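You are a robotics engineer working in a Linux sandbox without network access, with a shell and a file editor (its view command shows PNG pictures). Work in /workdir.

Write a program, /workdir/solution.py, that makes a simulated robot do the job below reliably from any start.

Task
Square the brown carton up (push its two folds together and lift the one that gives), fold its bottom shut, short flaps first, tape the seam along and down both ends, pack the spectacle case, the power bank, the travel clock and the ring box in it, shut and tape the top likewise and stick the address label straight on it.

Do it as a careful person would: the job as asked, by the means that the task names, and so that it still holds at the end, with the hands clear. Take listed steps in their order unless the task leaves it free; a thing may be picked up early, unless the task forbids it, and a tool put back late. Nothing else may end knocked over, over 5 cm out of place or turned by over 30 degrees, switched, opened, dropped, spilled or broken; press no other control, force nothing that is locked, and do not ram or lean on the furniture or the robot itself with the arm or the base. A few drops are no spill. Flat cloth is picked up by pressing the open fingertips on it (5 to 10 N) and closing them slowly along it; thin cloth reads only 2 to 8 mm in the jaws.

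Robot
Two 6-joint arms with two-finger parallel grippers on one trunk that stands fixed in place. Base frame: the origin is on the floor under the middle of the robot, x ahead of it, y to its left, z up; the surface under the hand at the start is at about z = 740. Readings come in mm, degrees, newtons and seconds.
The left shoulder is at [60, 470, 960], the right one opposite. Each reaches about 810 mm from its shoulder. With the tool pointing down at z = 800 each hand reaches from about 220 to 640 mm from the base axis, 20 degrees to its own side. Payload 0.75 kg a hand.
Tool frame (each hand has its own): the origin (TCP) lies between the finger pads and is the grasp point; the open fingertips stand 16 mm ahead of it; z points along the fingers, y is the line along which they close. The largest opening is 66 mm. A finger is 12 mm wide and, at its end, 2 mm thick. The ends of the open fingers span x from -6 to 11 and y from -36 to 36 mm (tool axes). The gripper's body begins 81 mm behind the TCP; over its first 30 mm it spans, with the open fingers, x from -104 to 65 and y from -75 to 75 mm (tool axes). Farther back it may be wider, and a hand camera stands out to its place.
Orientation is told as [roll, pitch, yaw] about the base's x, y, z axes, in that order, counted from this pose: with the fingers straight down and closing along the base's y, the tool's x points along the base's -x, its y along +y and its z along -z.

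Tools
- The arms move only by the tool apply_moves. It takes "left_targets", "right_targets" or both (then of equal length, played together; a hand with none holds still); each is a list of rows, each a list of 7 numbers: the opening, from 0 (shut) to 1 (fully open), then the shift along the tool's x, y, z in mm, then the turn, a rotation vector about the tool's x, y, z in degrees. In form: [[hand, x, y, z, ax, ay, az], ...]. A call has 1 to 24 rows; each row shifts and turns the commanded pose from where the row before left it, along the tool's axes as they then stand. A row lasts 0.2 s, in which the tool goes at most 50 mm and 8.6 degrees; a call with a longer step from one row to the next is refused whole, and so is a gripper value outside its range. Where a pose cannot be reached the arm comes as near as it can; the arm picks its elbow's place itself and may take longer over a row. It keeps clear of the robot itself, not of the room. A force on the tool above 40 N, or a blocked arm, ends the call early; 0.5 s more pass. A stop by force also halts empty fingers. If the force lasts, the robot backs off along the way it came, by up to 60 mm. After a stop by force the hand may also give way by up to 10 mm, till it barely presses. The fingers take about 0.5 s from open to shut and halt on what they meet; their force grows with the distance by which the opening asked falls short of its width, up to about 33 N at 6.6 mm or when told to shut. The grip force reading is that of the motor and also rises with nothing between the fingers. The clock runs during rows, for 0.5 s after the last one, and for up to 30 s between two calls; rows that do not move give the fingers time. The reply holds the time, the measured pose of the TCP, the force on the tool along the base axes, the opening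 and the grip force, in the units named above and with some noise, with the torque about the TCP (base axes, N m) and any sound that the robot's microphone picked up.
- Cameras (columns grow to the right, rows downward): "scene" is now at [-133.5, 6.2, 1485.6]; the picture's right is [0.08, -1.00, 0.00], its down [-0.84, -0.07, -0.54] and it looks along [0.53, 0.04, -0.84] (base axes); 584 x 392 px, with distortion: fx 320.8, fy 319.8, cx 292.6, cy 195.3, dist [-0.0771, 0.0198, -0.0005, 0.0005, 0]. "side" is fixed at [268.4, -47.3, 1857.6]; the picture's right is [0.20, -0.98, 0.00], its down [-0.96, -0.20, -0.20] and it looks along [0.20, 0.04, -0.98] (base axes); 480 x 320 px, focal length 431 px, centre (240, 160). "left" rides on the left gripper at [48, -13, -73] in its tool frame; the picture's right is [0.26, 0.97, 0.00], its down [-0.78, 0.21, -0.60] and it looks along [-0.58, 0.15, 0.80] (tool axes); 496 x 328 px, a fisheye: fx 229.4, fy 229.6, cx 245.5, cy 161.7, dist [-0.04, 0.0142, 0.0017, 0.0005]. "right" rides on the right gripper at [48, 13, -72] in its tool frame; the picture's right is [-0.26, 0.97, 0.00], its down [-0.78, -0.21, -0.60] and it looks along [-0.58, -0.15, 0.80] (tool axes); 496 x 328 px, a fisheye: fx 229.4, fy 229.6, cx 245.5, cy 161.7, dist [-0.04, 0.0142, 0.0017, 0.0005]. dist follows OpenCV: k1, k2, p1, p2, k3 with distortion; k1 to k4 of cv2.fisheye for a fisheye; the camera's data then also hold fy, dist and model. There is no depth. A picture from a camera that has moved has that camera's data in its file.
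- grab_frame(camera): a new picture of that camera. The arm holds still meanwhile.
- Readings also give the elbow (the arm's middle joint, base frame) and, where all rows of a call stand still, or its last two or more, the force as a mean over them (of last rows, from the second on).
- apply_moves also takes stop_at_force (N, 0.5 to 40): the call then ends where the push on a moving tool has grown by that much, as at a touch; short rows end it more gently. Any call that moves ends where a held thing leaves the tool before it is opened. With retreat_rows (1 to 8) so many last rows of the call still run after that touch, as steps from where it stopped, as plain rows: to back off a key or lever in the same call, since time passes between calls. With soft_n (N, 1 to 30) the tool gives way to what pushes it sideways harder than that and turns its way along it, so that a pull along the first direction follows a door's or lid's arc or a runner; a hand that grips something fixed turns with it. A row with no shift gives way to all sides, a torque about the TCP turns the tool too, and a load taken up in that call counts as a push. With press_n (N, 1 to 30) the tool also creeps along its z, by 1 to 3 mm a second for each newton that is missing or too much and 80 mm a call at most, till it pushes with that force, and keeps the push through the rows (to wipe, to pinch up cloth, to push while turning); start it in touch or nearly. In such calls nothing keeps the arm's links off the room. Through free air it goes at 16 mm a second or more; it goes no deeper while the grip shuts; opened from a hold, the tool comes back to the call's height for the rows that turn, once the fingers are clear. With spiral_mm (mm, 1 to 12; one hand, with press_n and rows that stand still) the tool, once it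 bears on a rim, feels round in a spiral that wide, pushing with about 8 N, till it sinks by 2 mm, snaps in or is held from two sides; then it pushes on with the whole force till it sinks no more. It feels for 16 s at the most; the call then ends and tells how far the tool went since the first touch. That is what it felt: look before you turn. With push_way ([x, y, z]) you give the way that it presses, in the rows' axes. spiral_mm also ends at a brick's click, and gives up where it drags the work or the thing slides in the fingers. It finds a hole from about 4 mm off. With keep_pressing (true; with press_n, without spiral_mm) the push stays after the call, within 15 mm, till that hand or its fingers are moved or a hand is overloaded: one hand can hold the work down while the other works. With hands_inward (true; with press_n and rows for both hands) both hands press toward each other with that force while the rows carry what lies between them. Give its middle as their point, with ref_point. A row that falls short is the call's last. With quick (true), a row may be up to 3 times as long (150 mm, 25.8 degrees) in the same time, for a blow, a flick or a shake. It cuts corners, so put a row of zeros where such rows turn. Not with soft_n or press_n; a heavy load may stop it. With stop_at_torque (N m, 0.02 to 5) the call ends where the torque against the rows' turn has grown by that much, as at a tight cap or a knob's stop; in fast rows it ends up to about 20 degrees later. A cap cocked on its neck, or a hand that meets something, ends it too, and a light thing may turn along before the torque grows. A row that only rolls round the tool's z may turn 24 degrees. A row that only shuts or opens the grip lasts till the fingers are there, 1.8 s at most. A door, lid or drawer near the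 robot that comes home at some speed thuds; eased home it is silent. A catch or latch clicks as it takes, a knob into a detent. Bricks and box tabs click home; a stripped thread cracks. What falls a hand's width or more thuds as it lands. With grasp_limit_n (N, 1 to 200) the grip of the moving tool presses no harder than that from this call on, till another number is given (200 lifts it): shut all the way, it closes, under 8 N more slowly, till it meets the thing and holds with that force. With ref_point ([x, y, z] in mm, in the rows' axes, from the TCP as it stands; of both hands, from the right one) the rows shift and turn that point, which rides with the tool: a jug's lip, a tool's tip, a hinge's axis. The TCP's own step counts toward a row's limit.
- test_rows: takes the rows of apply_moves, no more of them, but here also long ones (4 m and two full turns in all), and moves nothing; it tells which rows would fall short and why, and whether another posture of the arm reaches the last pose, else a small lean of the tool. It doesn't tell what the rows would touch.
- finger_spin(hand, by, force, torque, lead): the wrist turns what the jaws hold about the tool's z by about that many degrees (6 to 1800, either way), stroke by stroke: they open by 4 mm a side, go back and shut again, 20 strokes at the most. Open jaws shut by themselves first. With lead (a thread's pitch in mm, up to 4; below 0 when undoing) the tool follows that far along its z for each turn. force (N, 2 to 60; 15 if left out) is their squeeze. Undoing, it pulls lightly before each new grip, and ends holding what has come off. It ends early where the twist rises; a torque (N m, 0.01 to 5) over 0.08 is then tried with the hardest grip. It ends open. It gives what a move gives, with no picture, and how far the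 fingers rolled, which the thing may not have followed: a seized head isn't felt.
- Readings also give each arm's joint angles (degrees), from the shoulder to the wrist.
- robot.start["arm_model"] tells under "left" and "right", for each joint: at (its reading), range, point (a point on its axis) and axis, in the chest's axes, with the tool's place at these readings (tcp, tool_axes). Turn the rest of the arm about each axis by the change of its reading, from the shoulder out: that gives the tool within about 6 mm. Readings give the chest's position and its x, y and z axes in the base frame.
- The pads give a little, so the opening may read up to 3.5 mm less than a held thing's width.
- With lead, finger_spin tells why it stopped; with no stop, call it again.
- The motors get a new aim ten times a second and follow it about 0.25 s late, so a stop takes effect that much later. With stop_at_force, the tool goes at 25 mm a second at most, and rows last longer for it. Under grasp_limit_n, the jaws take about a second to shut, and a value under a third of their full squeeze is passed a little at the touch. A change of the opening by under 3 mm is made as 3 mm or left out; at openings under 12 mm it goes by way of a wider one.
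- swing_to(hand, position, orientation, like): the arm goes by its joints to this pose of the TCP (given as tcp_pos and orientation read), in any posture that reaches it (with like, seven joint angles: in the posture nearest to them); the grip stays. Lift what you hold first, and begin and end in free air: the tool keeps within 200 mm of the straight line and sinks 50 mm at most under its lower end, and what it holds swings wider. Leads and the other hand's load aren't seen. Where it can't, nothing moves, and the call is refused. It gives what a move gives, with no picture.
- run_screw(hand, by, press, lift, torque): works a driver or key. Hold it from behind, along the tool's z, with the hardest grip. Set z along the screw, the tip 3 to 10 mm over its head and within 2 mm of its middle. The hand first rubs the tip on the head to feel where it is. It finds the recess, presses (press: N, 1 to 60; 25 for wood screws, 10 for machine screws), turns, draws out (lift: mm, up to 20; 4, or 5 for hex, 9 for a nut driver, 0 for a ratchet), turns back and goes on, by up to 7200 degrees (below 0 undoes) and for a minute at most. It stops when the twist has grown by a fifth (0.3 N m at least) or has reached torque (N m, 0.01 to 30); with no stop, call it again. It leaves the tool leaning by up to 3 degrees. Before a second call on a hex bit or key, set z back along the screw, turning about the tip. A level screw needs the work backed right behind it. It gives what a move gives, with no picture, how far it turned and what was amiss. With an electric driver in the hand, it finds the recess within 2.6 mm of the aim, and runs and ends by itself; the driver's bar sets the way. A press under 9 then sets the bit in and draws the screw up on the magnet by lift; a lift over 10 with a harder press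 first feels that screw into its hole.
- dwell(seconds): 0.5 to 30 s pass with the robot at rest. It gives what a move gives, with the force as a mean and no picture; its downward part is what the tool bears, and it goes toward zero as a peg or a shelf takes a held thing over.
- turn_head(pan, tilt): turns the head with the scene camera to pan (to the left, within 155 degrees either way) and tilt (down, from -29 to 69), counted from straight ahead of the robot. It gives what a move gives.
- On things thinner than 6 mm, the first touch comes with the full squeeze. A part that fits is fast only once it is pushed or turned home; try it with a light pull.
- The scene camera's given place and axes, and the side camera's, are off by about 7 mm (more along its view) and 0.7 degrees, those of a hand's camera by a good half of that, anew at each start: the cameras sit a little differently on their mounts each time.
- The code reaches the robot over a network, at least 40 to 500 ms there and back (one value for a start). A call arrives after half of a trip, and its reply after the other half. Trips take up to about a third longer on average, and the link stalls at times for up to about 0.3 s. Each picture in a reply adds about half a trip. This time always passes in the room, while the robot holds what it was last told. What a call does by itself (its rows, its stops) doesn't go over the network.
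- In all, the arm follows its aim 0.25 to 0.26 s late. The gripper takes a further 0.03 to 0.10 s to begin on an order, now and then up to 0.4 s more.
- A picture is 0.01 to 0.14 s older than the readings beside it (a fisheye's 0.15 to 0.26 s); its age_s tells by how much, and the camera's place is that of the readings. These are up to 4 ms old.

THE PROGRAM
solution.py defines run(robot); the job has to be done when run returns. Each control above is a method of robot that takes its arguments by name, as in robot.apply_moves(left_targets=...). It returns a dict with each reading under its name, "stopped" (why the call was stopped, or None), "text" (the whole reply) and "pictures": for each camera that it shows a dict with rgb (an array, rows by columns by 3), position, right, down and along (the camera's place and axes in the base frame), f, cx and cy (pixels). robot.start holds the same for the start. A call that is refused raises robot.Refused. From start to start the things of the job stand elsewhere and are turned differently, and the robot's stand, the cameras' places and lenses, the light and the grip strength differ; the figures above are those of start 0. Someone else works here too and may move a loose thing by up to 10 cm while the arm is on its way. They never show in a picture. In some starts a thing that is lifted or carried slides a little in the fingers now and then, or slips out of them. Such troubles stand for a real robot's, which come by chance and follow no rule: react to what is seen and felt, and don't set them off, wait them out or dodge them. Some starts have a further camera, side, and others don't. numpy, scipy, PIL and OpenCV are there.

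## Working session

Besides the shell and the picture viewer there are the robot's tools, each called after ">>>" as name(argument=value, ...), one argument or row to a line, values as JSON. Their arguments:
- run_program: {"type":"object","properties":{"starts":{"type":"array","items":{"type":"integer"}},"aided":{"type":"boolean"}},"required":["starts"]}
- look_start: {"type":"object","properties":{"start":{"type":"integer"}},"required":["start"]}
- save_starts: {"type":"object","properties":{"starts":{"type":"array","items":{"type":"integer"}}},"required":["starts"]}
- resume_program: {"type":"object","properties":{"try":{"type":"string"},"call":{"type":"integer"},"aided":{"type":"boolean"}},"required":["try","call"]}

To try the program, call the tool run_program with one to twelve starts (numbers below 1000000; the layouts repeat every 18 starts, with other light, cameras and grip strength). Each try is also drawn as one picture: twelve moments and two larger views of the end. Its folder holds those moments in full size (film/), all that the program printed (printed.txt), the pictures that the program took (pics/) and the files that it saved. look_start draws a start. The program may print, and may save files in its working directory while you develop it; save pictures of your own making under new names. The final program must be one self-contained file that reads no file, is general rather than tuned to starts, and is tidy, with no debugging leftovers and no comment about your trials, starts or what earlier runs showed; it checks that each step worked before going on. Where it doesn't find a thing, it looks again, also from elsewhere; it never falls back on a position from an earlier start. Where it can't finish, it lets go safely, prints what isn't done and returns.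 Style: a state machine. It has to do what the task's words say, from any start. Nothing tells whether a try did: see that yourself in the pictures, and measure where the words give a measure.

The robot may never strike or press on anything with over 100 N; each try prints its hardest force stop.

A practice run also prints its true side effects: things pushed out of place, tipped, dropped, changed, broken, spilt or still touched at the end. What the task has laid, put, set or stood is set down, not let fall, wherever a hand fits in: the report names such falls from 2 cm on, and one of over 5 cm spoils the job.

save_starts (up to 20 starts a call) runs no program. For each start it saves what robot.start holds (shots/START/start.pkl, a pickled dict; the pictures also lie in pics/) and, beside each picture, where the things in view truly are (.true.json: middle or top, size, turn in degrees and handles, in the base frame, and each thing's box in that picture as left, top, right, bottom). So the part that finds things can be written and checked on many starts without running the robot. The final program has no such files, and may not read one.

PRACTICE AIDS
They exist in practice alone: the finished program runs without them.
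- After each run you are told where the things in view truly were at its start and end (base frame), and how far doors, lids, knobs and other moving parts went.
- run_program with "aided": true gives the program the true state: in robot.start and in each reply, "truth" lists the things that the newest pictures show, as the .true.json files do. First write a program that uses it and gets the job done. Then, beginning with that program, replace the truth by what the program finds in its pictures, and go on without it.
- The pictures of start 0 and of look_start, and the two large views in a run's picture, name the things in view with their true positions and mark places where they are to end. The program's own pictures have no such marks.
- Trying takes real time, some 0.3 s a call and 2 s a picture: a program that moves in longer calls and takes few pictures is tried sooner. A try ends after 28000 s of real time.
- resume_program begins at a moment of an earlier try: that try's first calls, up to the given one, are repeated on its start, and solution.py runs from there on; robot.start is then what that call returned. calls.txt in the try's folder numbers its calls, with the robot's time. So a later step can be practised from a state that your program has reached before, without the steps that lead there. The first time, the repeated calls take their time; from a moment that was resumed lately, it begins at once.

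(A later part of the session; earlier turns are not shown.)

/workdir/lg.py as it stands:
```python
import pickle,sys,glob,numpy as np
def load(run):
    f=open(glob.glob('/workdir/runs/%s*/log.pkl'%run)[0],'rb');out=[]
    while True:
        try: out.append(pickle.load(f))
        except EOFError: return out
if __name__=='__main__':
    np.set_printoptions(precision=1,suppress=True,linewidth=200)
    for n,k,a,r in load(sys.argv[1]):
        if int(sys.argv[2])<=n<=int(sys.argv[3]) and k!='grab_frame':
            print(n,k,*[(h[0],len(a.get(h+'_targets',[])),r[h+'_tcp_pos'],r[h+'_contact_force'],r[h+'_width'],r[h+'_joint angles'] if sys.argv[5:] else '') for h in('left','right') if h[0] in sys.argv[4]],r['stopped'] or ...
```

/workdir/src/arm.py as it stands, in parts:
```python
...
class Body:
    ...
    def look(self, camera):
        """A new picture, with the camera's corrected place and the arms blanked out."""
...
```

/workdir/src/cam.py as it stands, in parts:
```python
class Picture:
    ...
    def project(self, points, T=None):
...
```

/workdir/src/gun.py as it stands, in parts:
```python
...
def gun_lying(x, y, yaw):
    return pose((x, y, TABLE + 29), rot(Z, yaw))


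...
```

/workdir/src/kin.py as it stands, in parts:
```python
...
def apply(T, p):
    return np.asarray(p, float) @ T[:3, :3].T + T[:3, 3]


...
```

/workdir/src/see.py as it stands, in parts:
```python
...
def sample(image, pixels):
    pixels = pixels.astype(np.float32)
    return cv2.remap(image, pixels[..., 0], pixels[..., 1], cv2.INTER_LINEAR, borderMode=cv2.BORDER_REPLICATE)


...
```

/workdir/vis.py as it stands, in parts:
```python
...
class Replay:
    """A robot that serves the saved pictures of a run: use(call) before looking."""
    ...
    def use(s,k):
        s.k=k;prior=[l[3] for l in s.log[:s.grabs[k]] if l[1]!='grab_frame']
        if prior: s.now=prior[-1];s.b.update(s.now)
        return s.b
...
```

```bash
cd /workdir; cat src/carton.py src/square.py src/carry.py src/fold.py src/job.py src/dbg.py; cat vis.py
```

```text
LYING, INVERTED, UPRIGHT = "lying", "inverted", "upright"


class Carton:
    """The carton as last seen: place, yaw, the angle of its folds and those of the four upper flaps."""

    def __init__(self, stance, x, y, yaw, shear=90.0, *flaps):
        self.stance, self.x = stance, vec(x, y, yaw, shear, *(flaps or (0, 0, 0, 0)))
        self.yaw, self.shear, self.flaps = yaw, shear, self.x[4:]
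        if stance == LYING:
            self.frame = lying(x, y, yaw, shear)
        else:
            self.frame = pose((x, y, TABLE + (136.0 if stance == INVERTED else 52.5)), rot(Z, yaw))
        self.middle = self.frame[:3, 3]
        self.rim = self.frame @ pose(50.5 * Z)

    def boxes(self):
        return placed(self.frame, carton_plates(self.shear, [90 * (self.stance == UPRIGHT)] * 4, self.flaps))

    def with_flaps(self, long, short):
        return Carton(self.stance, *self.x[:4], long, short, long, short)

    def bounds(self):
        """One box round all of it."""
        points = apply(inv(self.frame), np.vstack([apply(F, half * CORNERS) for F, half in self.boxes()]))
        low, high = points.min(0), points.max(0)
        return self.frame @ pose((low + high) / 2), (high - low) / 2


def see_carton(body, guess, shear=3.0, flaps=1.0, cameras=("scene",), reach=110):
    """The carton as the cameras show it near a guess; shear and flaps say how unsure those angles are."""
    views = [card_view(body, body.look(camera)) for camera in cameras]
    fits = []
    for change in (0,) if shear < 10 else (0, -0.8 * shear, 0.8 * shear):
        start = guess.x + np.r_[0, 0, 0, change, np.zeros(4)]
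        start[3] = max(start[3], 2.0)
        start[:3] += search(views[0], Carton(guess.stance, *start).boxes(), guess.middle, reach, reach / 4)
        fits.append(Fit(lambda x: (Carton(guess.stance, *x).boxes(), None), views, start,
                        [15, 15, 5, shear] + [flaps] * 4, (8, 5, 3, 3)))
    fit = max(fits, key=lambda f: f.share)
    print('  see', *fit.x[:4 + 4 * (flaps > 1)].round().astype(int), '%.2f/%d' % (fit.share, fit.agreed))
    if fit.share < 0.5:
        raise Failed("the carton is not where it should be")
    carton = Carton(guess.stance, *fit.x)
    body.obstacles["carton"] = carton.bounds()
    return carton


def hand(place, z, y, point=(0, 0, 16)):
    """The tool pose that has this point of the hand at a place."""
    R = aim(z, y)
    return pose(np.asarray(place, float) - R @ vec(*point), R)


def slope(azimuth, dip):
    return rot(Z, azimuth) @ rot(Y, dip) @ X
class Squaring:
    """The hands' poses for opening the lying carton, in a frame at the foot of its left fold."""

    STOP, PAD = (-6, 0, 16), (0, -33, 16)

    def __init__(self, body, carton, found, tries):
        fold, home = (apply(c.frame, (120 + 85 * sincos(c.shear)[1], 0, 0)) for c in (carton, found))
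        self.frame, self.yaw = pose((*fold[:2], TABLE), rot(Z, carton.yaw)), carton.yaw
        self.body, self.first = body, max(carton.shear, 2.0)
        self.across, self.flat = self.frame[:3, 1], carton.shear < CRACKED
        self.height = (0.7, -0.8, 2.2, -2.3)[tries % 4]
        self.shift = 0.0 if self.flat else max(1.0, 130 + (fold - home) @ self.across)

    def slide(self, angle):
        return float(np.interp(angle, (max(45, self.first + 3), 92), (0, self.shift)))

    def left(self, angle, out=0.0, up=0.0):
        dip = np.interp(angle, (40, 60, 92), (78, 66, 42))
        up += 14.5 * sincos(dip)[1] + min(9.0, self.slide(angle) / 2)
        way = -90 - 0.7 * min(self.yaw, 0)
        return self.frame @ hand((0, 4 + out - self.slide(angle), up), slope(way, dip), slope(way + 90, 0), self.STOP)

    def right(self, angle, out=0.0, up=0.0):
        sn, cs = sincos(angle)
        crease = vec(0, -240 - 170 * cs, 4 + 170 * sn)
        dip = 75 if self.flat else np.interp(angle, (91.9, 92, 135), (63, 72, 74))
        tip = crease + (self.height * Z if self.flat else vec(0, -4 * sn, -4 * cs) + 17 * slope(90, max(dip, angle)))
        return self.frame @ hand(tip + (0, -out - self.slide(angle), up), slope(90, dip), Y, self.PAD)

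    def carton(self, angle, slide):
        middle = apply(self.frame, (0, -120 - 85 * sincos(angle)[1] - slide, 0))
        return Carton(LYING, *middle[:2], self.yaw, angle)

    def hover(self):
        body, first = self.body, self.first
        body.left.carry(contact=self.STOP)
        body.right.carry(contact=self.PAD)
        angles = (first, 74) if self.flat else (first, 92, 135)
        body.travel(grip={"left": 0, "right": 1}, left=[self.left(first, 0, 70)] + [self.left(a) for a in angles[:2]],
                    right=[self.right(first, 12, 60)] + [self.right(a) for a in angles])

    def seize(self):
        body, first = self.body, self.first
        body.move(left=self.left(first, 0, 10), right=self.right(first, 12, 10), speed=60, settle=2.5)
        body.move(left=self.left(first), right=self.right(first, 12), speed=7)
        body.left.push = -8 * Z
        body.settle("right", within=1.0)
        body.move(left=self.left(first), right=self.right(first), speed=25)

    def span(self):
        return np.linalg.norm(apply(self.body.left.T, self.STOP) - apply(self.body.right.T, self.PAD))

    def squeeze(self, angle, force, rest=2):
        """Pushes the two folds together with this force while the right one goes to this angle."""
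        left, right = self.body.left, self.body.right
        sn, cs = sincos(angle)
        right.push = force * self.frame[:3, :3] @ unit(vec(0, 240 + 170 * cs, -170 * sn))
        if self.slide(angle):
            left.push = -(right.push @ self.across + 1) * self.across
        else:
            left.push = -0.7 * (right.push @ self.across) * self.across - 8 * Z
        self.body.move(left=self.left(angle), right=self.right(angle), speed=40, rest=rest)


CRACKED = 11.0


def crack(body, way, rep):
    """Pushes the flat carton's folds together and lifts the right one until the creases keep it ajar."""
    way.seize()
    way.squeeze(way.first, 8)
    way.squeeze(way.first, 19)
    span = way.span(); print('  z', apply(body.left.T, way.STOP)[2].round(1), apply(body.right.T, way.PAD)[2].round(1), span.round(1))
    way.squeeze(13, 20); print(round(span - way.span(), 1), end=' ')
    way.squeeze(24, 18); print(round(span - way.span(), 1))
    if span - way.span() > 4:
        for angle, force in ((34, 13), (45, 10), (60, 8), (74, 7)):
            way.squeeze(angle, force)
        body.wait(5)
        ease = (55, 4), (35, 2), (22, 0)
    else:
        ease = (13, 12), (way.first, 8), (way.first, 0)
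    for angle, force in ease:
        way.squeeze(angle, force, 0)
    body.left.push = body.right.push = np.zeros(3)
    body.move(left=[way.left(angle, 3, 10), way.left(angle, 10, 70)], right=[way.right(angle, 20), way.right(angle, 20, 60)])
    return way.carton(angle, 0)


def bend(body, way, rep):
    """Raises the folds, shifts the carton off the things beside it and bends it on until it stays square."""
    left, right = body.left, body.right
    way.seize(); rep('at')
    for angle in np.linspace(way.first, 91, 7):
        way.squeeze(angle, np.interp(angle, (20, 70), (10, 6)), 2 * (angle < 45)); rep(angle)
    right.push, left.push = 5 * way.across - 19 * Z, -3 * way.across
    body.move(left=left.goal, right=way.right(92), turn=15, rest=3); rep('press')
    left.push = np.zeros(3)
    body.move(left=[way.left(92, 20, 30), way.left(92, 50, 200)])
    body.obstacles["carton"] = way.carton(92, way.shift).bounds()
    body.withdraw("left"); rep('off')
    for angle in (100, 110, 120, 130, 136):
        right.push = np.interp(angle, (100, 130), (18, 7)) * (0.3 * way.across - Z)
        body.move(right=way.right(angle), speed=40, rest=2 * (angle > 135)); rep(angle)
    body.wait(15); rep('held')
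    right.push = 2 * way.across - 5 * Z
    body.move(right=[way.right(angle) for angle in (120, 105)], speed=50, rest=0)
    right.push = np.zeros(3)
    body.move(right=[way.right(90, 0, 3), way.right(80, 10, 8), way.right(80, 20, 80)], speed=40); rep('free')
    return way.carton(83, way.shift)
BENCH = (400.0, -55.0, 148.0)
OPEN_GROUND = (500.0, -10.0, 0.0)
STAND = (335.0, -10.0, 92.0)


def pinch(frame, side, end, lean, flip, back=0.0):
    """A hand on the short flap at one side and end of the carton, leaning in the flap's plane."""
    sn, cs = sincos(lean)
    way = vec(0, sn, -end * cs)
    return frame @ hand(vec(122 * side, np.clip(-0.5 * lean, -16, 16), 97 * end) - back * way, way, flip * X)


def plan_carry(body, frames, end):
    """The best way for each hand to pinch a short flap and follow it through these frames, and the room left."""
    paths, rooms = {}, []
    for name, side in SIDE.items():
        options = []
        for lean in (0, -12, 12, -22, 22, -32, 32, -40):
            for flip in (1, -1):
                grasp = (side, end, lean, flip)
                path = [pinch(frames[0], *grasp, 62)] + [pinch(F, *grasp) for F in frames]
                path.append(shifted(path[-1], 55 * Z) if frames[-1][2, 2] ** 2 > 0.5 else pinch(frames[-1], *grasp, 62))
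                options.append((min(body.rate(name, path), 25) - abs(lean) / 10, path, lean, flip))
        room, paths[name], *rest = max(options, key=lambda option: option[0])
        rooms.append((round(room), *rest))
    print('  rooms', rooms)
    return paths, min(rooms)[0]


def stand_frames(carton, place):
    """The lying carton's way up onto its top flaps at a place."""
    start = carton.frame
    frames = [start, shifted(start, 30 * Z)]
    for share, rise in ((0.2, 66), (0.4, 86), (0.6, 92), (0.8, 84), (1.0, 62), (1.0, 46)):
        middle = carton.middle[:2] + min(1.0, 1.5 * share) * (vec(*place[:2]) - carton.middle[:2])
        heading = carton.yaw + share ** 2 * (place[2] - 90 - carton.yaw)
        frames.append(pose((*middle, TABLE + 89 + rise), rot(Z, heading) @ rot(Y, 90 * share) @ np.column_stack([Y, Z, X])))
    return frames


def slide_frames(carton, place):
    """The carton's way to another place, just above the table."""
    start, goal = carton.frame, Carton(carton.stance, *place, carton.shear).frame
    return [start] + [shifted(blend(start, goal, share), 15 * Z) for share in (0, 0.33, 0.67, 1)] + [shifted(goal, -Z)]


def carry(body, paths):
    """Pinches both short flaps, takes the carton along and lets it go."""
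    for arm in body.arms.values():
        arm.carry()
    body.move(speed=60, settle=2, **{name: path[1] for name, path in paths.items()})
    body.move(grip=0, rest=5, **{name: path[1] for name, path in paths.items()})
    try:
        if min(body.left.width, body.right.width) < 0.5:
            raise Failed("a hand missed its flap")
        body.move(speed=60, turn=20, **{name: path[2:-2] for name, path in paths.items()})
        body.move(speed=25, settle=2.5, **{name: path[-2] for name, path in paths.items()})
        print('  held', body.left.width, body.right.width)
    finally:
        body.move(grip=0.6, rest=4, **{name: arm.goal for name, arm in body.arms.items()})
    body.move(speed=60, **{name: path[-1] for name, path in paths.items()})
class ShortFold:
    """Both shut hands fold the short flaps in, so far that they stay level."""

    STAGES, HOLD = ((2, 0), (50, 3), (100, 6), (146, 9)), 15

    def __init__(self, body, carton):
        self.body, self.rim = body, carton.rim

    def at(self, name, angle, out=0.0, up=0.0):
        side, (sn, cs) = SIDE[name], sincos(angle)
        way = vec(-side * np.interp(angle, (120, 165), (0.25, -0.05)), -0.58, -1)
        return self.rim @ hand((side * (122 - 50 * sn + 4 * cs + out), -45, 50 * cs + 4 * sn - 3 + up), way, X)

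    def push(self, name, angle):
        sn, cs = sincos(angle)
        return self.rim[:3, :3] @ vec(-SIDE[name] * cs, 0, -sn)

    def arc(self, first, last):
        return {name: [self.at(name, angle) for angle in np.linspace(first, last, 8)] for name in SIDE}

    def hover(self):
        for arm in self.body.arms.values():
            arm.carry()
        arc = self.arc(0, self.STAGES[-1][0])
        self.body.travel(grip=0, **{name: [self.at(name, -10, 18, 55)] + arc[name] for name in SIDE})

    def fold(self, rep):
        """Folds the flaps, holds them for a while and tells how far the hands fell short."""
        body, done = self.body, -10
        body.move(settle=2, speed=60, **{name: self.at(name, -10, 18) for name in SIDE})
        for angle, force in self.STAGES:
            for name, arm in body.arms.items():
                arm.push = force * self.push(name, (done + angle) / 2)
            body.move(speed=45, rest=1, **self.arc(done, angle)); rep(angle)
            done = angle
        ways = {name: self.push(name, done) for name in SIDE}
        for name, arm in body.arms.items():
            arm.push = force * ways[name]
        body.move(rest=3, **self.arc(done, done))
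        body.bear(force + 8, **ways)
        body.wait(self.HOLD); rep('held')
        short = max(body.arms[name].lag() @ way for name, way in ways.items())
        body.left.push = body.right.push = np.zeros(3)
        body.move(speed=55, rest=0, **self.arc(done, 35))
        body.move(speed=80, **{name: self.at(name, 10, 18, 55) for name in SIDE})
        return short


class LongFold(ShortFold):
    """Both shut hands press the long flaps down on the short ones until they stay half shut."""

    STAGES, HOLD = ((2, 0), (25, 5), (50, 7), (70, 8), (90, 10)), 10

    def at(self, name, angle, out=0.0, up=0.0):
        side, (sn, cs) = -SIDE[name], sincos(angle)
        way = vec(-0.7, 0.7, -1) if name == "left" else vec(0, -0.84, -1)
        return self.rim @ hand((20, side * (87 - 65 * sn + 4 * cs + out), 65 * cs + 4 * sn + up), way, np.cross(Z, way))

    def push(self, name, angle):
        sn, cs = sincos(angle)
        return self.rim[:3, :3] @ vec(0, SIDE[name] * cs, -sn)
class Job:
    """The state machine: each state is a method that does one step, checks it and names the next state."""

    def __init__(self, robot):
        self.body = Body(robot)
        self.carton = self.found = None
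        self.tries = collections.Counter()

    def find(self, expected=None, **doubts):
        """Takes the hands away and looks for the carton."""
        self.carton = expected or self.carton
        self.body.obstacles["carton"] = self.carton.bounds()
        world(self.body, self.carton)
        self.body.withdraw()
        self.carton = see_carton(self.body, self.carton, **doubts)
        return self.carton

    def confirm(self):
        """Makes sure that the carton has stayed where it was while the hands came to it."""
        seen = see_carton(self.body, self.carton)
        if distance(seen.frame, self.carton.frame) > 14:
            self.carton = seen
            raise Failed("the carton was moved")

    def start(self):
        body = self.body
        body.robot.turn_head(pan=0, tilt=50)
        body.obstacles["table"] = pose((500, 0, 770)), vec(500, 700, 60)
        body.joints({name: REST for name in SIDE})
        for name in SIDE:
            body.swing(name, REST)
        self.carton = Carton(LYING, *calibrate(body), 2)
        del body.obstacles["table"]
        self.found = self.find()
        return "square"

    def square(self):
        carton = self.carton
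        if carton.shear > 78:
            return "stand"
        way = Squaring(self.body, carton, self.found, self.tries["square"] - 1)
        way.hover()
        self.confirm()
        self.find((crack if way.flat else bend)(self.body, way, REP(self)), shear=12)
        return "square"

    def move_carton(self, frames, end, result, least=-99):
        paths, room = plan_carry(self.body, frames, end)
        if room < least:
            return False
        self.body.travel(grip=1, **paths)
        self.confirm()
        carry(self.body, paths)
        self.find(result, shear=5)
        return True

    def stand(self):
        carton = self.carton
        there = np.linalg.norm(carton.x[:3] - OPEN_GROUND) < 25
        if self.move_carton(stand_frames(carton, STAND), -1, Carton(INVERTED, *STAND, 90), -99 if there else 12):
            return "bench"
        self.move_carton(slide_frames(carton, OPEN_GROUND), -1, Carton(LYING, *OPEN_GROUND, carton.shear))
        return "stand"

    def bench(self):
        carton = self.carton
        if np.abs((carton.x[:3] - BENCH) / (20, 20, 7)).max() < 1:
            return "fold_short"
        self.move_carton(slide_frames(carton, BENCH), 1, Carton(carton.stance, *BENCH, carton.shear))
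        return "bench"

    def fold_short(self):
        way = ShortFold(self.body, self.carton)
        way.hover()
        self.confirm()
        print('short', way.fold(REP(self, 'held')))
        self.find(self.carton.with_flaps(0, 87), shear=3, flaps=3)
        return "fold_long"

    def fold_long(self):
        way = LongFold(self.body, self.carton)
        way.hover()
        self.confirm()
        print('long', way.fold(REP(self, 'held')))
        self.find(self.carton.with_flaps(53, 88), shear=3, flaps=8)
        return "tape"
import pickle, glob, os, json
np.set_printoptions(precision=1, suppress=True, linewidth=200)
class Spy:
    def __init__(s, robot):
        s.r = robot; s.start = robot.start; s.Refused = robot.Refused; s.n = 0; s.t = robot.start['t']
        s.truth = robot.start.get('truth'); s.log = []; s.pics = []
    def __getattr__(s, k):
        f = getattr(s.r, k)
        def g(**a):
            r = f(**a); s.n += 1; s.t = r.get('t', s.t); s.truth = r.get('truth', s.truth); s.last = r
            for line in r['text'].split('\n'):
                if any(w in line.split(':')[0] for w in ('sound', 'hear', 'micro', 'note')): print('   !!', line[:70])
            s.log.append((s.n, k, a, {x: v for x, v in r.items() if x not in ('pictures', 'truth')} | {n: dict(command=m.command, goal=m.q_goal - m.offset, lead=m.lead, load=m.load, trim=m.trim.copy()) for n, m in s.b.arms.items()})); pickle.dump(s.log[-1], open('log.pkl', 'ab'))
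            if k == 'grab_frame': s.pics.append((s.n, a['camera'], r['pictures'][a['camera']], s.truth))
            return r
        return g
def T_(spy, name):
    for t in spy.truth or []:
        if t['name'] == name or t['name'] == 'brown carton ' + name: return t
def freeze(o):
    if isinstance(o,dict): return {k:freeze(v) for k,v in o.items()}
    if isinstance(o,(list,tuple)): return type(o)(freeze(v) for v in o)
    if type(o).__name__ in globals() and hasattr(o,'__dict__') and not isinstance(o,np.ndarray): return {'__c':type(o).__name__,**{k:freeze(v) for k,v in o.__dict__.items() if k not in('robot','body','left','right')}}
    return o
def thaw(o,into=None):
    if isinstance(o,dict):
        d={k:thaw(v) for k,v in o.items() if k!='__c'}
        if '__c' not in o: return d
        x=into or object.__new__(globals()[o['__c']]);x.__dict__.update(d);return x
    return type(o)(thaw(v) for v in o) if isinstance(o,(list,tuple)) else o
def restore(j,c):
    b=j.body;fresh=dict(b.obstacles);thaw(c['job'],j);thaw(c['body'],b);b.left,b.right=b.arms['left'],b.arms['right'];b.obstacles.update(fresh);j.tries=collections.Counter(j.tries);b.card={k:v if np.ndim(v) else vec(.21,v,4.86) for k,v in b.card.items()}
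def save(j,name):
    b=j.body;spy=b.robot;b.update(spy.dwell(seconds=0.5))
    pickle.dump(dict(t=spy.t,n=spy.n,job=freeze(j),body=freeze(b),name=name,tcp=spy.last['right_tcp_pos']+spy.last['left_tcp_pos']),open('k_%s_%d.pkl'%(name,spy.n),'wb'))
    print('==',name,'call',spy.n,'t%d'%spy.t,*tr(b))
def begin(robot):
    spy=Spy(robot);j=Job(spy);spy.b=j.body
    if type(robot).__name__=='Mock': robot.body=j.body
    if spy.t==0: return j,'start'
    best=None
    for f in [robot.file] if type(robot).__name__=='Mock' else sorted(glob.glob('/workdir/runs/*/k_*.pkl'),reverse=True):
        try: c=pickle.load(open(f,'rb'))
        except Exception: continue
        d=abs(c['t']-spy.t)+np.linalg.norm(np.subtract(c['tcp'],list(robot.start['right_tcp_pos'])+list(robot.start['left_tcp_pos'])))
        if best is None or d<best[0]-.05: best=(d,f,c)
    d,f,c=best;assert d<14,'NO CHECKPOINT';restore(j,c);spy.n=c['n'];j.body.update(robot.start);world(j.body,j.carton)
    print('resumed',f[14:],round(d,1));return j,c['name']
def steps(j,state,until,most=14):
    for _ in range(most):
        if state in until.split() or not hasattr(j,state): break
        j.tries[state]+=1
        try: state=getattr(j,state)()
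        except Failed as e: print('FAILED',state,e,'call',j.body.robot.n);return
        save(j,state)
    return state
def REP(j,*look): return reporter(j.body,look,0)
def true_flat(truth):
    t={t['name'][13:]:t for t in truth if t['name'].startswith('brown')}
    yaw=t['inside']['yaw'];return np.r_[vec(*t['inside']['top'][:2])+rot(Z,yaw+90)[:2,:2]@vec(45,-85),yaw+90]
def tr(b):
    d={t['name'][13:]:t for t in b.robot.truth or [] if t['name'].startswith('brown')};c=T_(b.robot,'brown carton')
    return ' '.join('%g'%d[k]['now'] for k in ('left wall','right wall') if k in d)[:5],c and (np.round(c['centre']).astype(int).tolist(),round(c['yaw']),round(c['tilt']))
def reporter(b,look=(),show=True):
    def rep(s):
        if s in look: b.look('scene')
        if show or s in look: print('#%d'%b.robot.n,s if isinstance(s,str) else round(s),*['%s F%s'%(a.lag().round().astype(int),a.force.round().astype(int)) for a in b.arms.values()],*(tr(b) if s in look else()))
    return rep
def world(b,c):
    if type(b.robot.r).__name__=='Mock': b.robot.r.world=c.boxes()
def gaze(b,n,target,eye,ignore=()):
    a=b.arms[n];P=Picture(b.robot.start['pictures'][n]) if 0 else None
    C=vec(48,13*-SIDE[n],-72.5);d=unit(vec(-.72,0,.7));target=vec(*target);w=unit(target-eye);opts=[]
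    for k in range(0,360,20):
        R=aim(w,rot(w,k)@np.cross(w,vec(.3,.5,.8)))@aim(unit(vec(-.35,.12*SIDE[n],.93)),Y).T;T=pose(eye-R@C,R);opts.append((min(b.rate(n,[T],ignore),20)-T[2,2],k,T))
    r,k,T=max(opts,key=lambda o:o[0]);print('gaze',round(r));b.travel(grip={n:1},**{n:T});return b.look(n)
import os;os.path.exists("/workdir/v/m.png") and os.remove("/workdir/v/m.png")
import dev;from dev import *
import pickle,glob,json,os
dev.load(*open('/workdir/parts.txt').read().split(),'dbg');globals().update({k:v for k,v in vars(dev).items() if not k.startswith('_')})
from lg import load as loadlog
class Replay:
    """A robot that serves the saved pictures of a run: use(call) before looking."""
    def __init__(s,run,ck=None):
        s.dir=glob.glob('/workdir/runs/%s*'%run)[0];s.log=loadlog(run);s.grabs=[i for i,l in enumerate(s.log) if l[1]=='grab_frame']
        fs=sorted(glob.glob(s.dir+'/pics/*.png'),key=lambda f:int(os.path.basename(f).split('_')[0]));s.files=fs[-len(s.grabs):]
        s.c=pickle.load(open(sorted(glob.glob('/workdir/runs/%s*/k_*.pkl'%(ck or run)))[0],'rb'));s.start=[l[3] for l in s.log if l[1]!='grab_frame'][0]
        s.j=Job(s);restore(s.j,s.c);s.b=s.j.body
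    def use(s,k):
        s.k=k;prior=[l[3] for l in s.log[:s.grabs[k]] if l[1]!='grab_frame']
        if prior: s.now=prior[-1];s.b.update(s.now)
        return s.b
    def dwell(s,seconds): return s.now
    def grab_frame(s,camera):
        f=s.files[s.k];assert camera in f,f;d=json.load(open(f[:-4]+'.json'));d['rgb']=cv2.imread(f)[...,::-1].copy()
        d.update(getattr(s,'lens',{}).get(camera,{}));return dict(pictures={camera:d})
def overlay(P,boxes,box=None,k=3,like=None):
    im=P.rgb[...,::-1].copy() if like is None else np.dstack([(like*255).astype('uint8')]*3)
    im=(255*(im/255.)**.7).astype('uint8');im[P.clear==0]//=2;im=cv2.resize(im,None,fx=k,fy=k,interpolation=cv2.INTER_CUBIC)
    for p in outline(P,boxes,4)[2]: cv2.circle(im,tuple(np.round((p+.5)*k-.5).astype(int)),1,(0,0,255),-1)
    return im if box is None else im[box[2]*k:box[3]*k,box[0]*k:box[1]*k]
```

```bash
cd /workdir; cat src/e31.py src/e32.py src/e33.py; cat mock.py | head -120
```

```text
def run(robot):
    j,s=begin(robot);b=j.body;L,R=b.left,b.right;c=j.carton
    x=see_gun(b,'scene');G=gun_lying(*x)@GUN_GRIP;print(T_(b.robot,'red tape gun'))
    b.travel(right=[shifted(G,90*Z),G],grip=1);x=see_gun(b,'right',x);G=gun_lying(*x)@GUN_GRIP
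    b.move(right=shifted(G,40*Z),speed=60);b.look('right')
    b.move(right=G,speed=40,settle=1.5);b.look('right')
    print(b.jaws('right',0,6));b.look('right');b.grasp=inv(GUN_GRIP)
    R.carry(4,apply(b.grasp,(105,8,0)),[apply(b.grasp,p) for p in GUN_PARTS],apply(b.grasp,ROLLER))
    b.move(right=shifted(G,40*Z),speed=25);b.move(right=shifted(G,120*Z),speed=50);print(R.lag(),R.force);b.look('right')
    P=lambda *a:gun_at(c.rim,*a)@GUN_GRIP
    b.travel(right=[P(-175,-40,0),P(-130,10,0),P(110,10,10),P(130,0,65),P(130,-60,65)],rate=35);print(R.lag(),R.force);b.look('right');b.look('scene')
    save(j,'gun')
def inhand(b):
    R=b.right;view=gun_view(b,b.look('right'));N=lambda x:pose((45,0,0))@nudge(x)@pose((-45,0,0))
    f=Fit(lambda x:(placed(R.T@inv(GUN_GRIP)@N(x),GUN),None),[view],np.zeros(6),(3,1,2,1,4,4),(16,8,4,3));print('inhand',f.x,'%.2f/%d'%(f.share,f.agreed),apply(N(f.x),ROLLER)-ROLLER)
def lateral(b,w):
    held,b.right.held=b.right.held,[];view=gun_view(b,b.look('scene'));b.right.held=held
    f=Fit(lambda x:(placed(shifted(b.right.T@b.grasp,w.rim[:3,:3]@x),GUN),None),[view],np.zeros(3),(3,10,3),(6,4,3));print('lateral',f.x,'%.2f/%d'%(f.share,f.agreed));return f.x[1]
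def run(robot):
    j,s=begin(robot);b=j.body;L,R=b.left,b.right;c=j.carton;w=Taping(b,c);R.held=[]
    inhand(b);w.off=-lateral(b,w);w.hold();print(L.lag(),L.force)
    w.roll((-150,-60,0),push=(0,0),rest=2);save(j,'wall')
    w.roll((-136.5,-60,0),push=(0,0),speed=15)
    L.push=L.push+w.along(-3,0)
    w.roll((-136.5,-60,0),push=(5,0),rest=4)
    w.roll((-136.5,-30,0),push=(5,2))
    w.roll((-136.5,-2,0),push=(5,2))
    w.roll((-132,10,3),push=(5,-3),speed=15)
    w.roll((-121,14.5,6),push=(3,-8),speed=15)
    w.roll((-70,14.5,8),push=(2,-10))
    w.roll((-20,14.5,8),push=(2,-10));lateral(b,w);inhand(b)
    w.step_aside();print(L.lag(),L.force);b.look('left');save(j,'aside')
def peek(b,n,c,side,depth=-30):
    T=c.rim@hand((side*200,0,60),vec(-side*.25,0,-1),Y*side*(-1))
    best=max((c.rim@hand((side*190,y,40),rot(Z,a)@vec(-side*.9,0,-.5),rot(Z,a)@Y*f) for a,y in((0,0),(50,side*70),(-50,-side*70)) for f in(1,-1)),key=lambda T:min(b.rate(n,[T],()),15)+T[2,0]*5)
    b.travel(grip={n:1},**{n:best});b.look(n)
def run(robot):
    j,s=begin(robot);b=j.body;L,R=b.left,b.right;c=j.carton;w=Taping(b,c);w.off=2;R.contact=apply(b.grasp,ROLLER)
    w.roll((50,14.5,8),push=(.5,-10))
    w.roll((112,14.5,12),push=(.5,-10))
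    w.roll((121,14.5,27),push=(0,-9),speed=20);save(j,'edge')
    w.roll((132,10,44),push=(-6,-7),speed=20)
    w.roll((136.5,-2,56),push=(-9,-2),speed=20)
    w.roll((136.5,-30,58),push=(-9,-1))
    w.roll((136.5,-60,58),push=(-9,-1));b.look('scene');save(j,'down')
    for l in(42,32,24,16): w.roll((136.5,-60,l),push=(-5,0))
    w.roll((136.5,-70,16),push=(-5,0));b.look('scene')
    w.roll((150,-70,16),push=(0,0))
    w.roll((175,-70,16),push=(0,0));b.look('scene')
    w.roll((190,-20,16),push=(0,0))
    w.roll((190,60,16),push=(0,0))
    L.push=np.zeros(3);b.move(left=[w.beside(0),w.beside(60)],speed=50);b.obstacles['carton']=c.with_flaps(90,90).bounds();b.withdraw('left')
    R.held=[apply(b.grasp,p) for p in GUN_PARTS];lay_gun(b,(463.8,-442.7,50.6))
    peek(b,'right',c,-1);peek(b,'left',c,1);j.find(c.with_flaps(90,90));save(j,'flip')
"""Kinematic stand-in for the robot: python3 mock.py [start]  (runs solution.py, flat-shaded pictures of robot.world)"""
import sys,pickle,numpy as np
G={};exec(compile(open('/workdir/solution.py').read(),'solution.py','exec'),G);globals().update({k:v for k,v in G.items() if not k.startswith('__')})
class Mock:
    class Refused(Exception): pass
    mock=True
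    def __init__(s,n):
        s.start=pickle.load(open(f'/workdir/shots/{n}/start.pkl','rb'));s.t=0;s.calls=0
        import json;s.start['truth']=json.load(open(f'/workdir/shots/{n}/pics/000_scene.true.json'))
        if isinstance(s.start['truth'],dict): s.start['truth']=[v for v in s.start['truth'].values() if isinstance(v,list)][0]
        s.K={n:Kinematics(n) for n in SIDE};s.q={n:np.delete(s.start[n+'_joint angles'],2) for n in SIDE};s.cmd={n:s.K[n].fk(s.q[n]) for n in SIDE};s.qc=dict(s.q);s.w={n:66. for n in SIDE}
        s.M={n:inv(s.cmd[n])@Picture(s.start['pictures'][n]).T for n in SIDE};s.scene=Picture(s.start['pictures']['scene']).T
        s.world=placed(lying(*true_flat(s.start['truth']),2),carton_plates(2));s.least={}
    def resume(s,f):
        c=s.ck=pickle.load(open(f,'rb'));s.t=c['t'];s.file=f;c['arms']=c['body']['arms']
        for n in SIDE: a=c['arms'][n];s.q[n]=a['angles'].copy();s.qc[n]=s.q[n].copy();s.cmd[n]=a['command'].copy();s.w[n]=a['width']
        s.turn_head(0,50);s.start.update(s.reply()|{'pictures':s.start['pictures']})
    def others(s):
        if not hasattr(s,'things'):
            s.things={};t={x['name']:x for x in s.start['truth']};g=t.get('red tape gun',dict(handles=[(400,-480,769)],yaw=50));s.gun=pose(g['handles'][0],rot(Z,g['yaw']))
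        G=s.body.right.T@s.body.grasp if s.body.right.weight>3 else s.gun
        return s.things|dict(handle=(placed(G,GUN[:1]),(170,60,52)),roll=(placed(G,GUN[1:]),(170,105,40)),hub=(placed(G,prism(pose((127,27,0)),36,26,3)),(170,60,52)))
    def reply(s):
        r=dict(t=s.t,stopped=None,text='',pictures={});s.calls+=1
        for n in SIDE:
            T=s.K[n].fk(s.q[n]);r.update({n+'_tcp_pos':T[:3,3].tolist(),n+'_orientation':to_rpy(T[:3,:3]),n+'_joint angles':np.insert(s.q[n],2,0),n+'_width':s.w[n],n+'_contact_force':[0,0,0],n+'_grip_force':0})
        return r
    def goto(s,n,near):
        q=s.K[n].ik(s.cmd[n],near)[0];a=getattr(s,'body',None) and s.body.arms[n];tau=s.K[n].effort(q,[(a.contact,a.load),(a.middle,a.weight*Z)] if a else []);band=PLAY+RUB*abs(tau);rest=q-GIVE*tau;s.qc[n]=q;s.q[n]=np.clip(s.q[n],rest-band,rest+band)
    def apply_moves(s,**a):
        for n in SIDE:
            rows=a.get(n+'_targets',[]);assert len(rows)<=24
            for r in rows:
                assert 0<=r[0]<=1 and np.linalg.norm(r[1:4])<=50 and np.linalg.norm(r[4:])<=8.6
                s.cmd[n]=s.cmd[n]@pose(r[1:4],from_rotvec(r[4:]));s.goto(n,s.qc[n]);s.w[n]=max(66*r[0],getattr(s,'held',2.5))
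        s.t+=.2*max(len(a.get(n+'_targets',[])) for n in SIDE)+.5;return s.reply()
    def swing_to(s,hand,position,orientation,like):
        s.cmd[hand]=pose(position,from_rpy(orientation));s.goto(hand,np.delete(like,2));s.t+=3;return s.reply()
    def dwell(s,seconds): assert .5<=seconds<=30;s.t+=seconds;return s.reply()
    def turn_head(s,pan,tilt):
        s.scene=pose((-125,0,1490),rot(Z,pan)@rot(Y,tilt)@np.column_stack([-Y,-Z,X]));return s.reply()
    def grab_frame(s,camera):
        d=dict(s.start['pictures'][camera]);T=s.scene if camera=='scene' else s.K[camera].fk(s.q[camera])@s.M[camera]
        d.update(position=T[:3,3],right=T[:3,0],down=T[:3,1],along=T[:3,2]);P=Picture(d)
        if hasattr(s,'ck'):
            if camera=='scene': T=T@s.ck['body']['head']
            else: a=s.ck['arms'][camera];T=s.K[camera].fk(s.q[camera]+a['offset'])@s.M[camera]@a['mount']
            P.T=T
        v,u=np.indices(P.clear.shape);hit=np.isfinite(depth(s.world,T[:3,3],P.rays(np.c_[u.ravel(),v.ravel()]))).reshape(u.shape)
        im=np.where(hit[...,None],(160,130,85),(85,66,56)).astype(float)
        if hasattr(s,'ck'): im[...,2]*=np.exp(np.log(136/91)-np.ravel(s.ck['body']['card'][camera])[:2][-1])
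        far=depth(s.world,T[:3,3],P.rays(np.c_[u.ravel(),v.ravel()]))
        for boxes,col in getattr(s,'others',dict)().values():
            d2=depth(boxes,T[:3,3],P.rays(np.c_[u.ravel(),v.ravel()]));im[(d2<far).reshape(u.shape)]=col;far=np.minimum(far,d2)
        im=im.astype('uint8')
        if camera in SIDE:
            for sd in(-1,1): hide(P,apply(s.K[camera].fk(s.q[camera]),finger_points(s.w[camera]-3,sd)-Z),0)
            im[P.clear==0]=25
        d['rgb']=cv2.GaussianBlur(im,(0,0),.8);s.calls+=1
        return dict(pictures={camera:d},text='')
if __name__=='__main__':
    import os;os.makedirs('/tmp/mk',exist_ok=True);os.chdir('/tmp/mk')
    import glob
    m=Mock(int(sys.argv[1].split('start')[-1])%18)
    if sys.argv[2:]: m.resume(glob.glob('/workdir/runs/%s*/k_*_%s.pkl'%(sys.argv[1],sys.argv[2]))[0])
    G['run'](m);print('mock done t=%.0f calls=%d'%(m.t,m.calls))
```

```bash
cd /workdir; cat > a1.py <<'E'
from vis import *
r=Replay('076','075');ims=[]
for k in range(1,5):
    b=r.use(k);P=b.look('right');im=P.rgb[...,::-1];im=(255*(im/255.)**.75).astype('uint8');ims.append(cv2.resize(im,None,fx=1.4,fy=1.4,interpolation=cv2.INTER_CUBIC))
cv2.imwrite('v/m.png',np.vstack([np.hstack(ims[:2]),np.hstack(ims[2:])]))
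E
python3 a1.py
```

```text
(no output)
```

View /workdir/v/m.png

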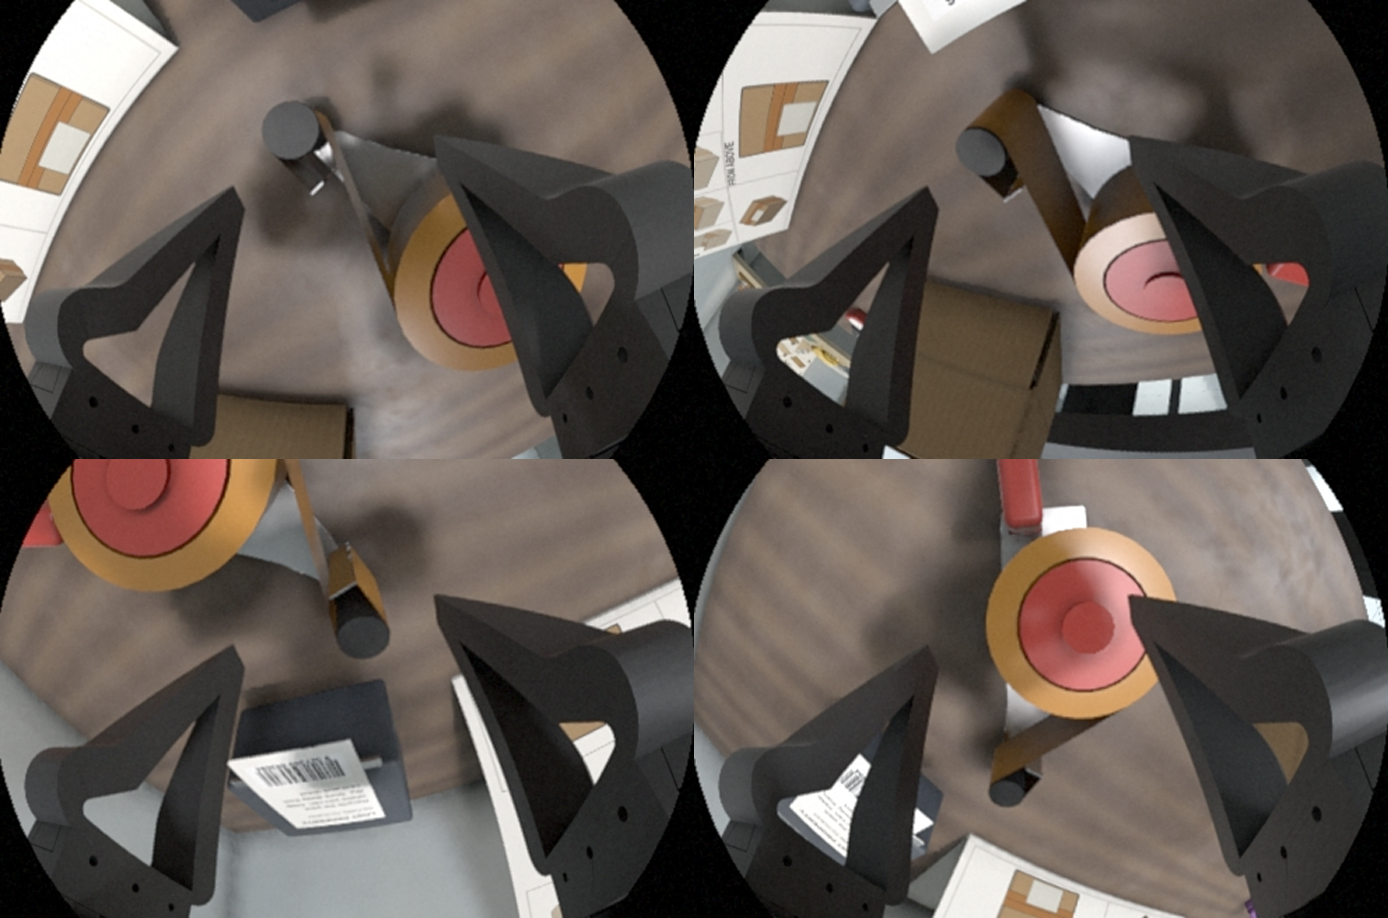

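```bash
cd /workdir; cat > a1.py <<'E'
from vis import *
r=Replay('076','075');ims=[];G=gun_lying(465.7,-444.6,49.6)
for k,h in((1,25),(1,-27),(4,25),(4,-27)):
    b=r.use(k);P=b.look('right');A,B=np.meshgrid(np.arange(40,270,1/3),np.arange(90,-60,-1/3))
    px=P.project(apply(G,np.dstack([A,B,0*A+h])));im=sample(P.rgb[...,::-1].copy(),px);im=(255*(im/255.)**.65).astype('uint8')
    for a in range(40,270,20): cv2.line(im,((a-40)*3,0),((a-40)*3,450),(0,255,0) if a%100==0 else (90,160,90),1);cv2.putText(im,str(a),((a-40)*3,12),0,.4,(255,255,0))
    for c in range(-60,90,20): cv2.line(im,(0,(90-c)*3),(700,(90-c)*3),(0,255,0) if c==0 else (90,160,90),1);cv2.putText(im,str(c),(0,(90-c)*3),0,.4,(255,255,0))
    ims.append(im)
cv2.imwrite('v/m.png',np.vstack([np.hstack(ims[:2]),np.hstack(ims[2:])]))
E
python3 a1.py
```

```text
(no output)
```

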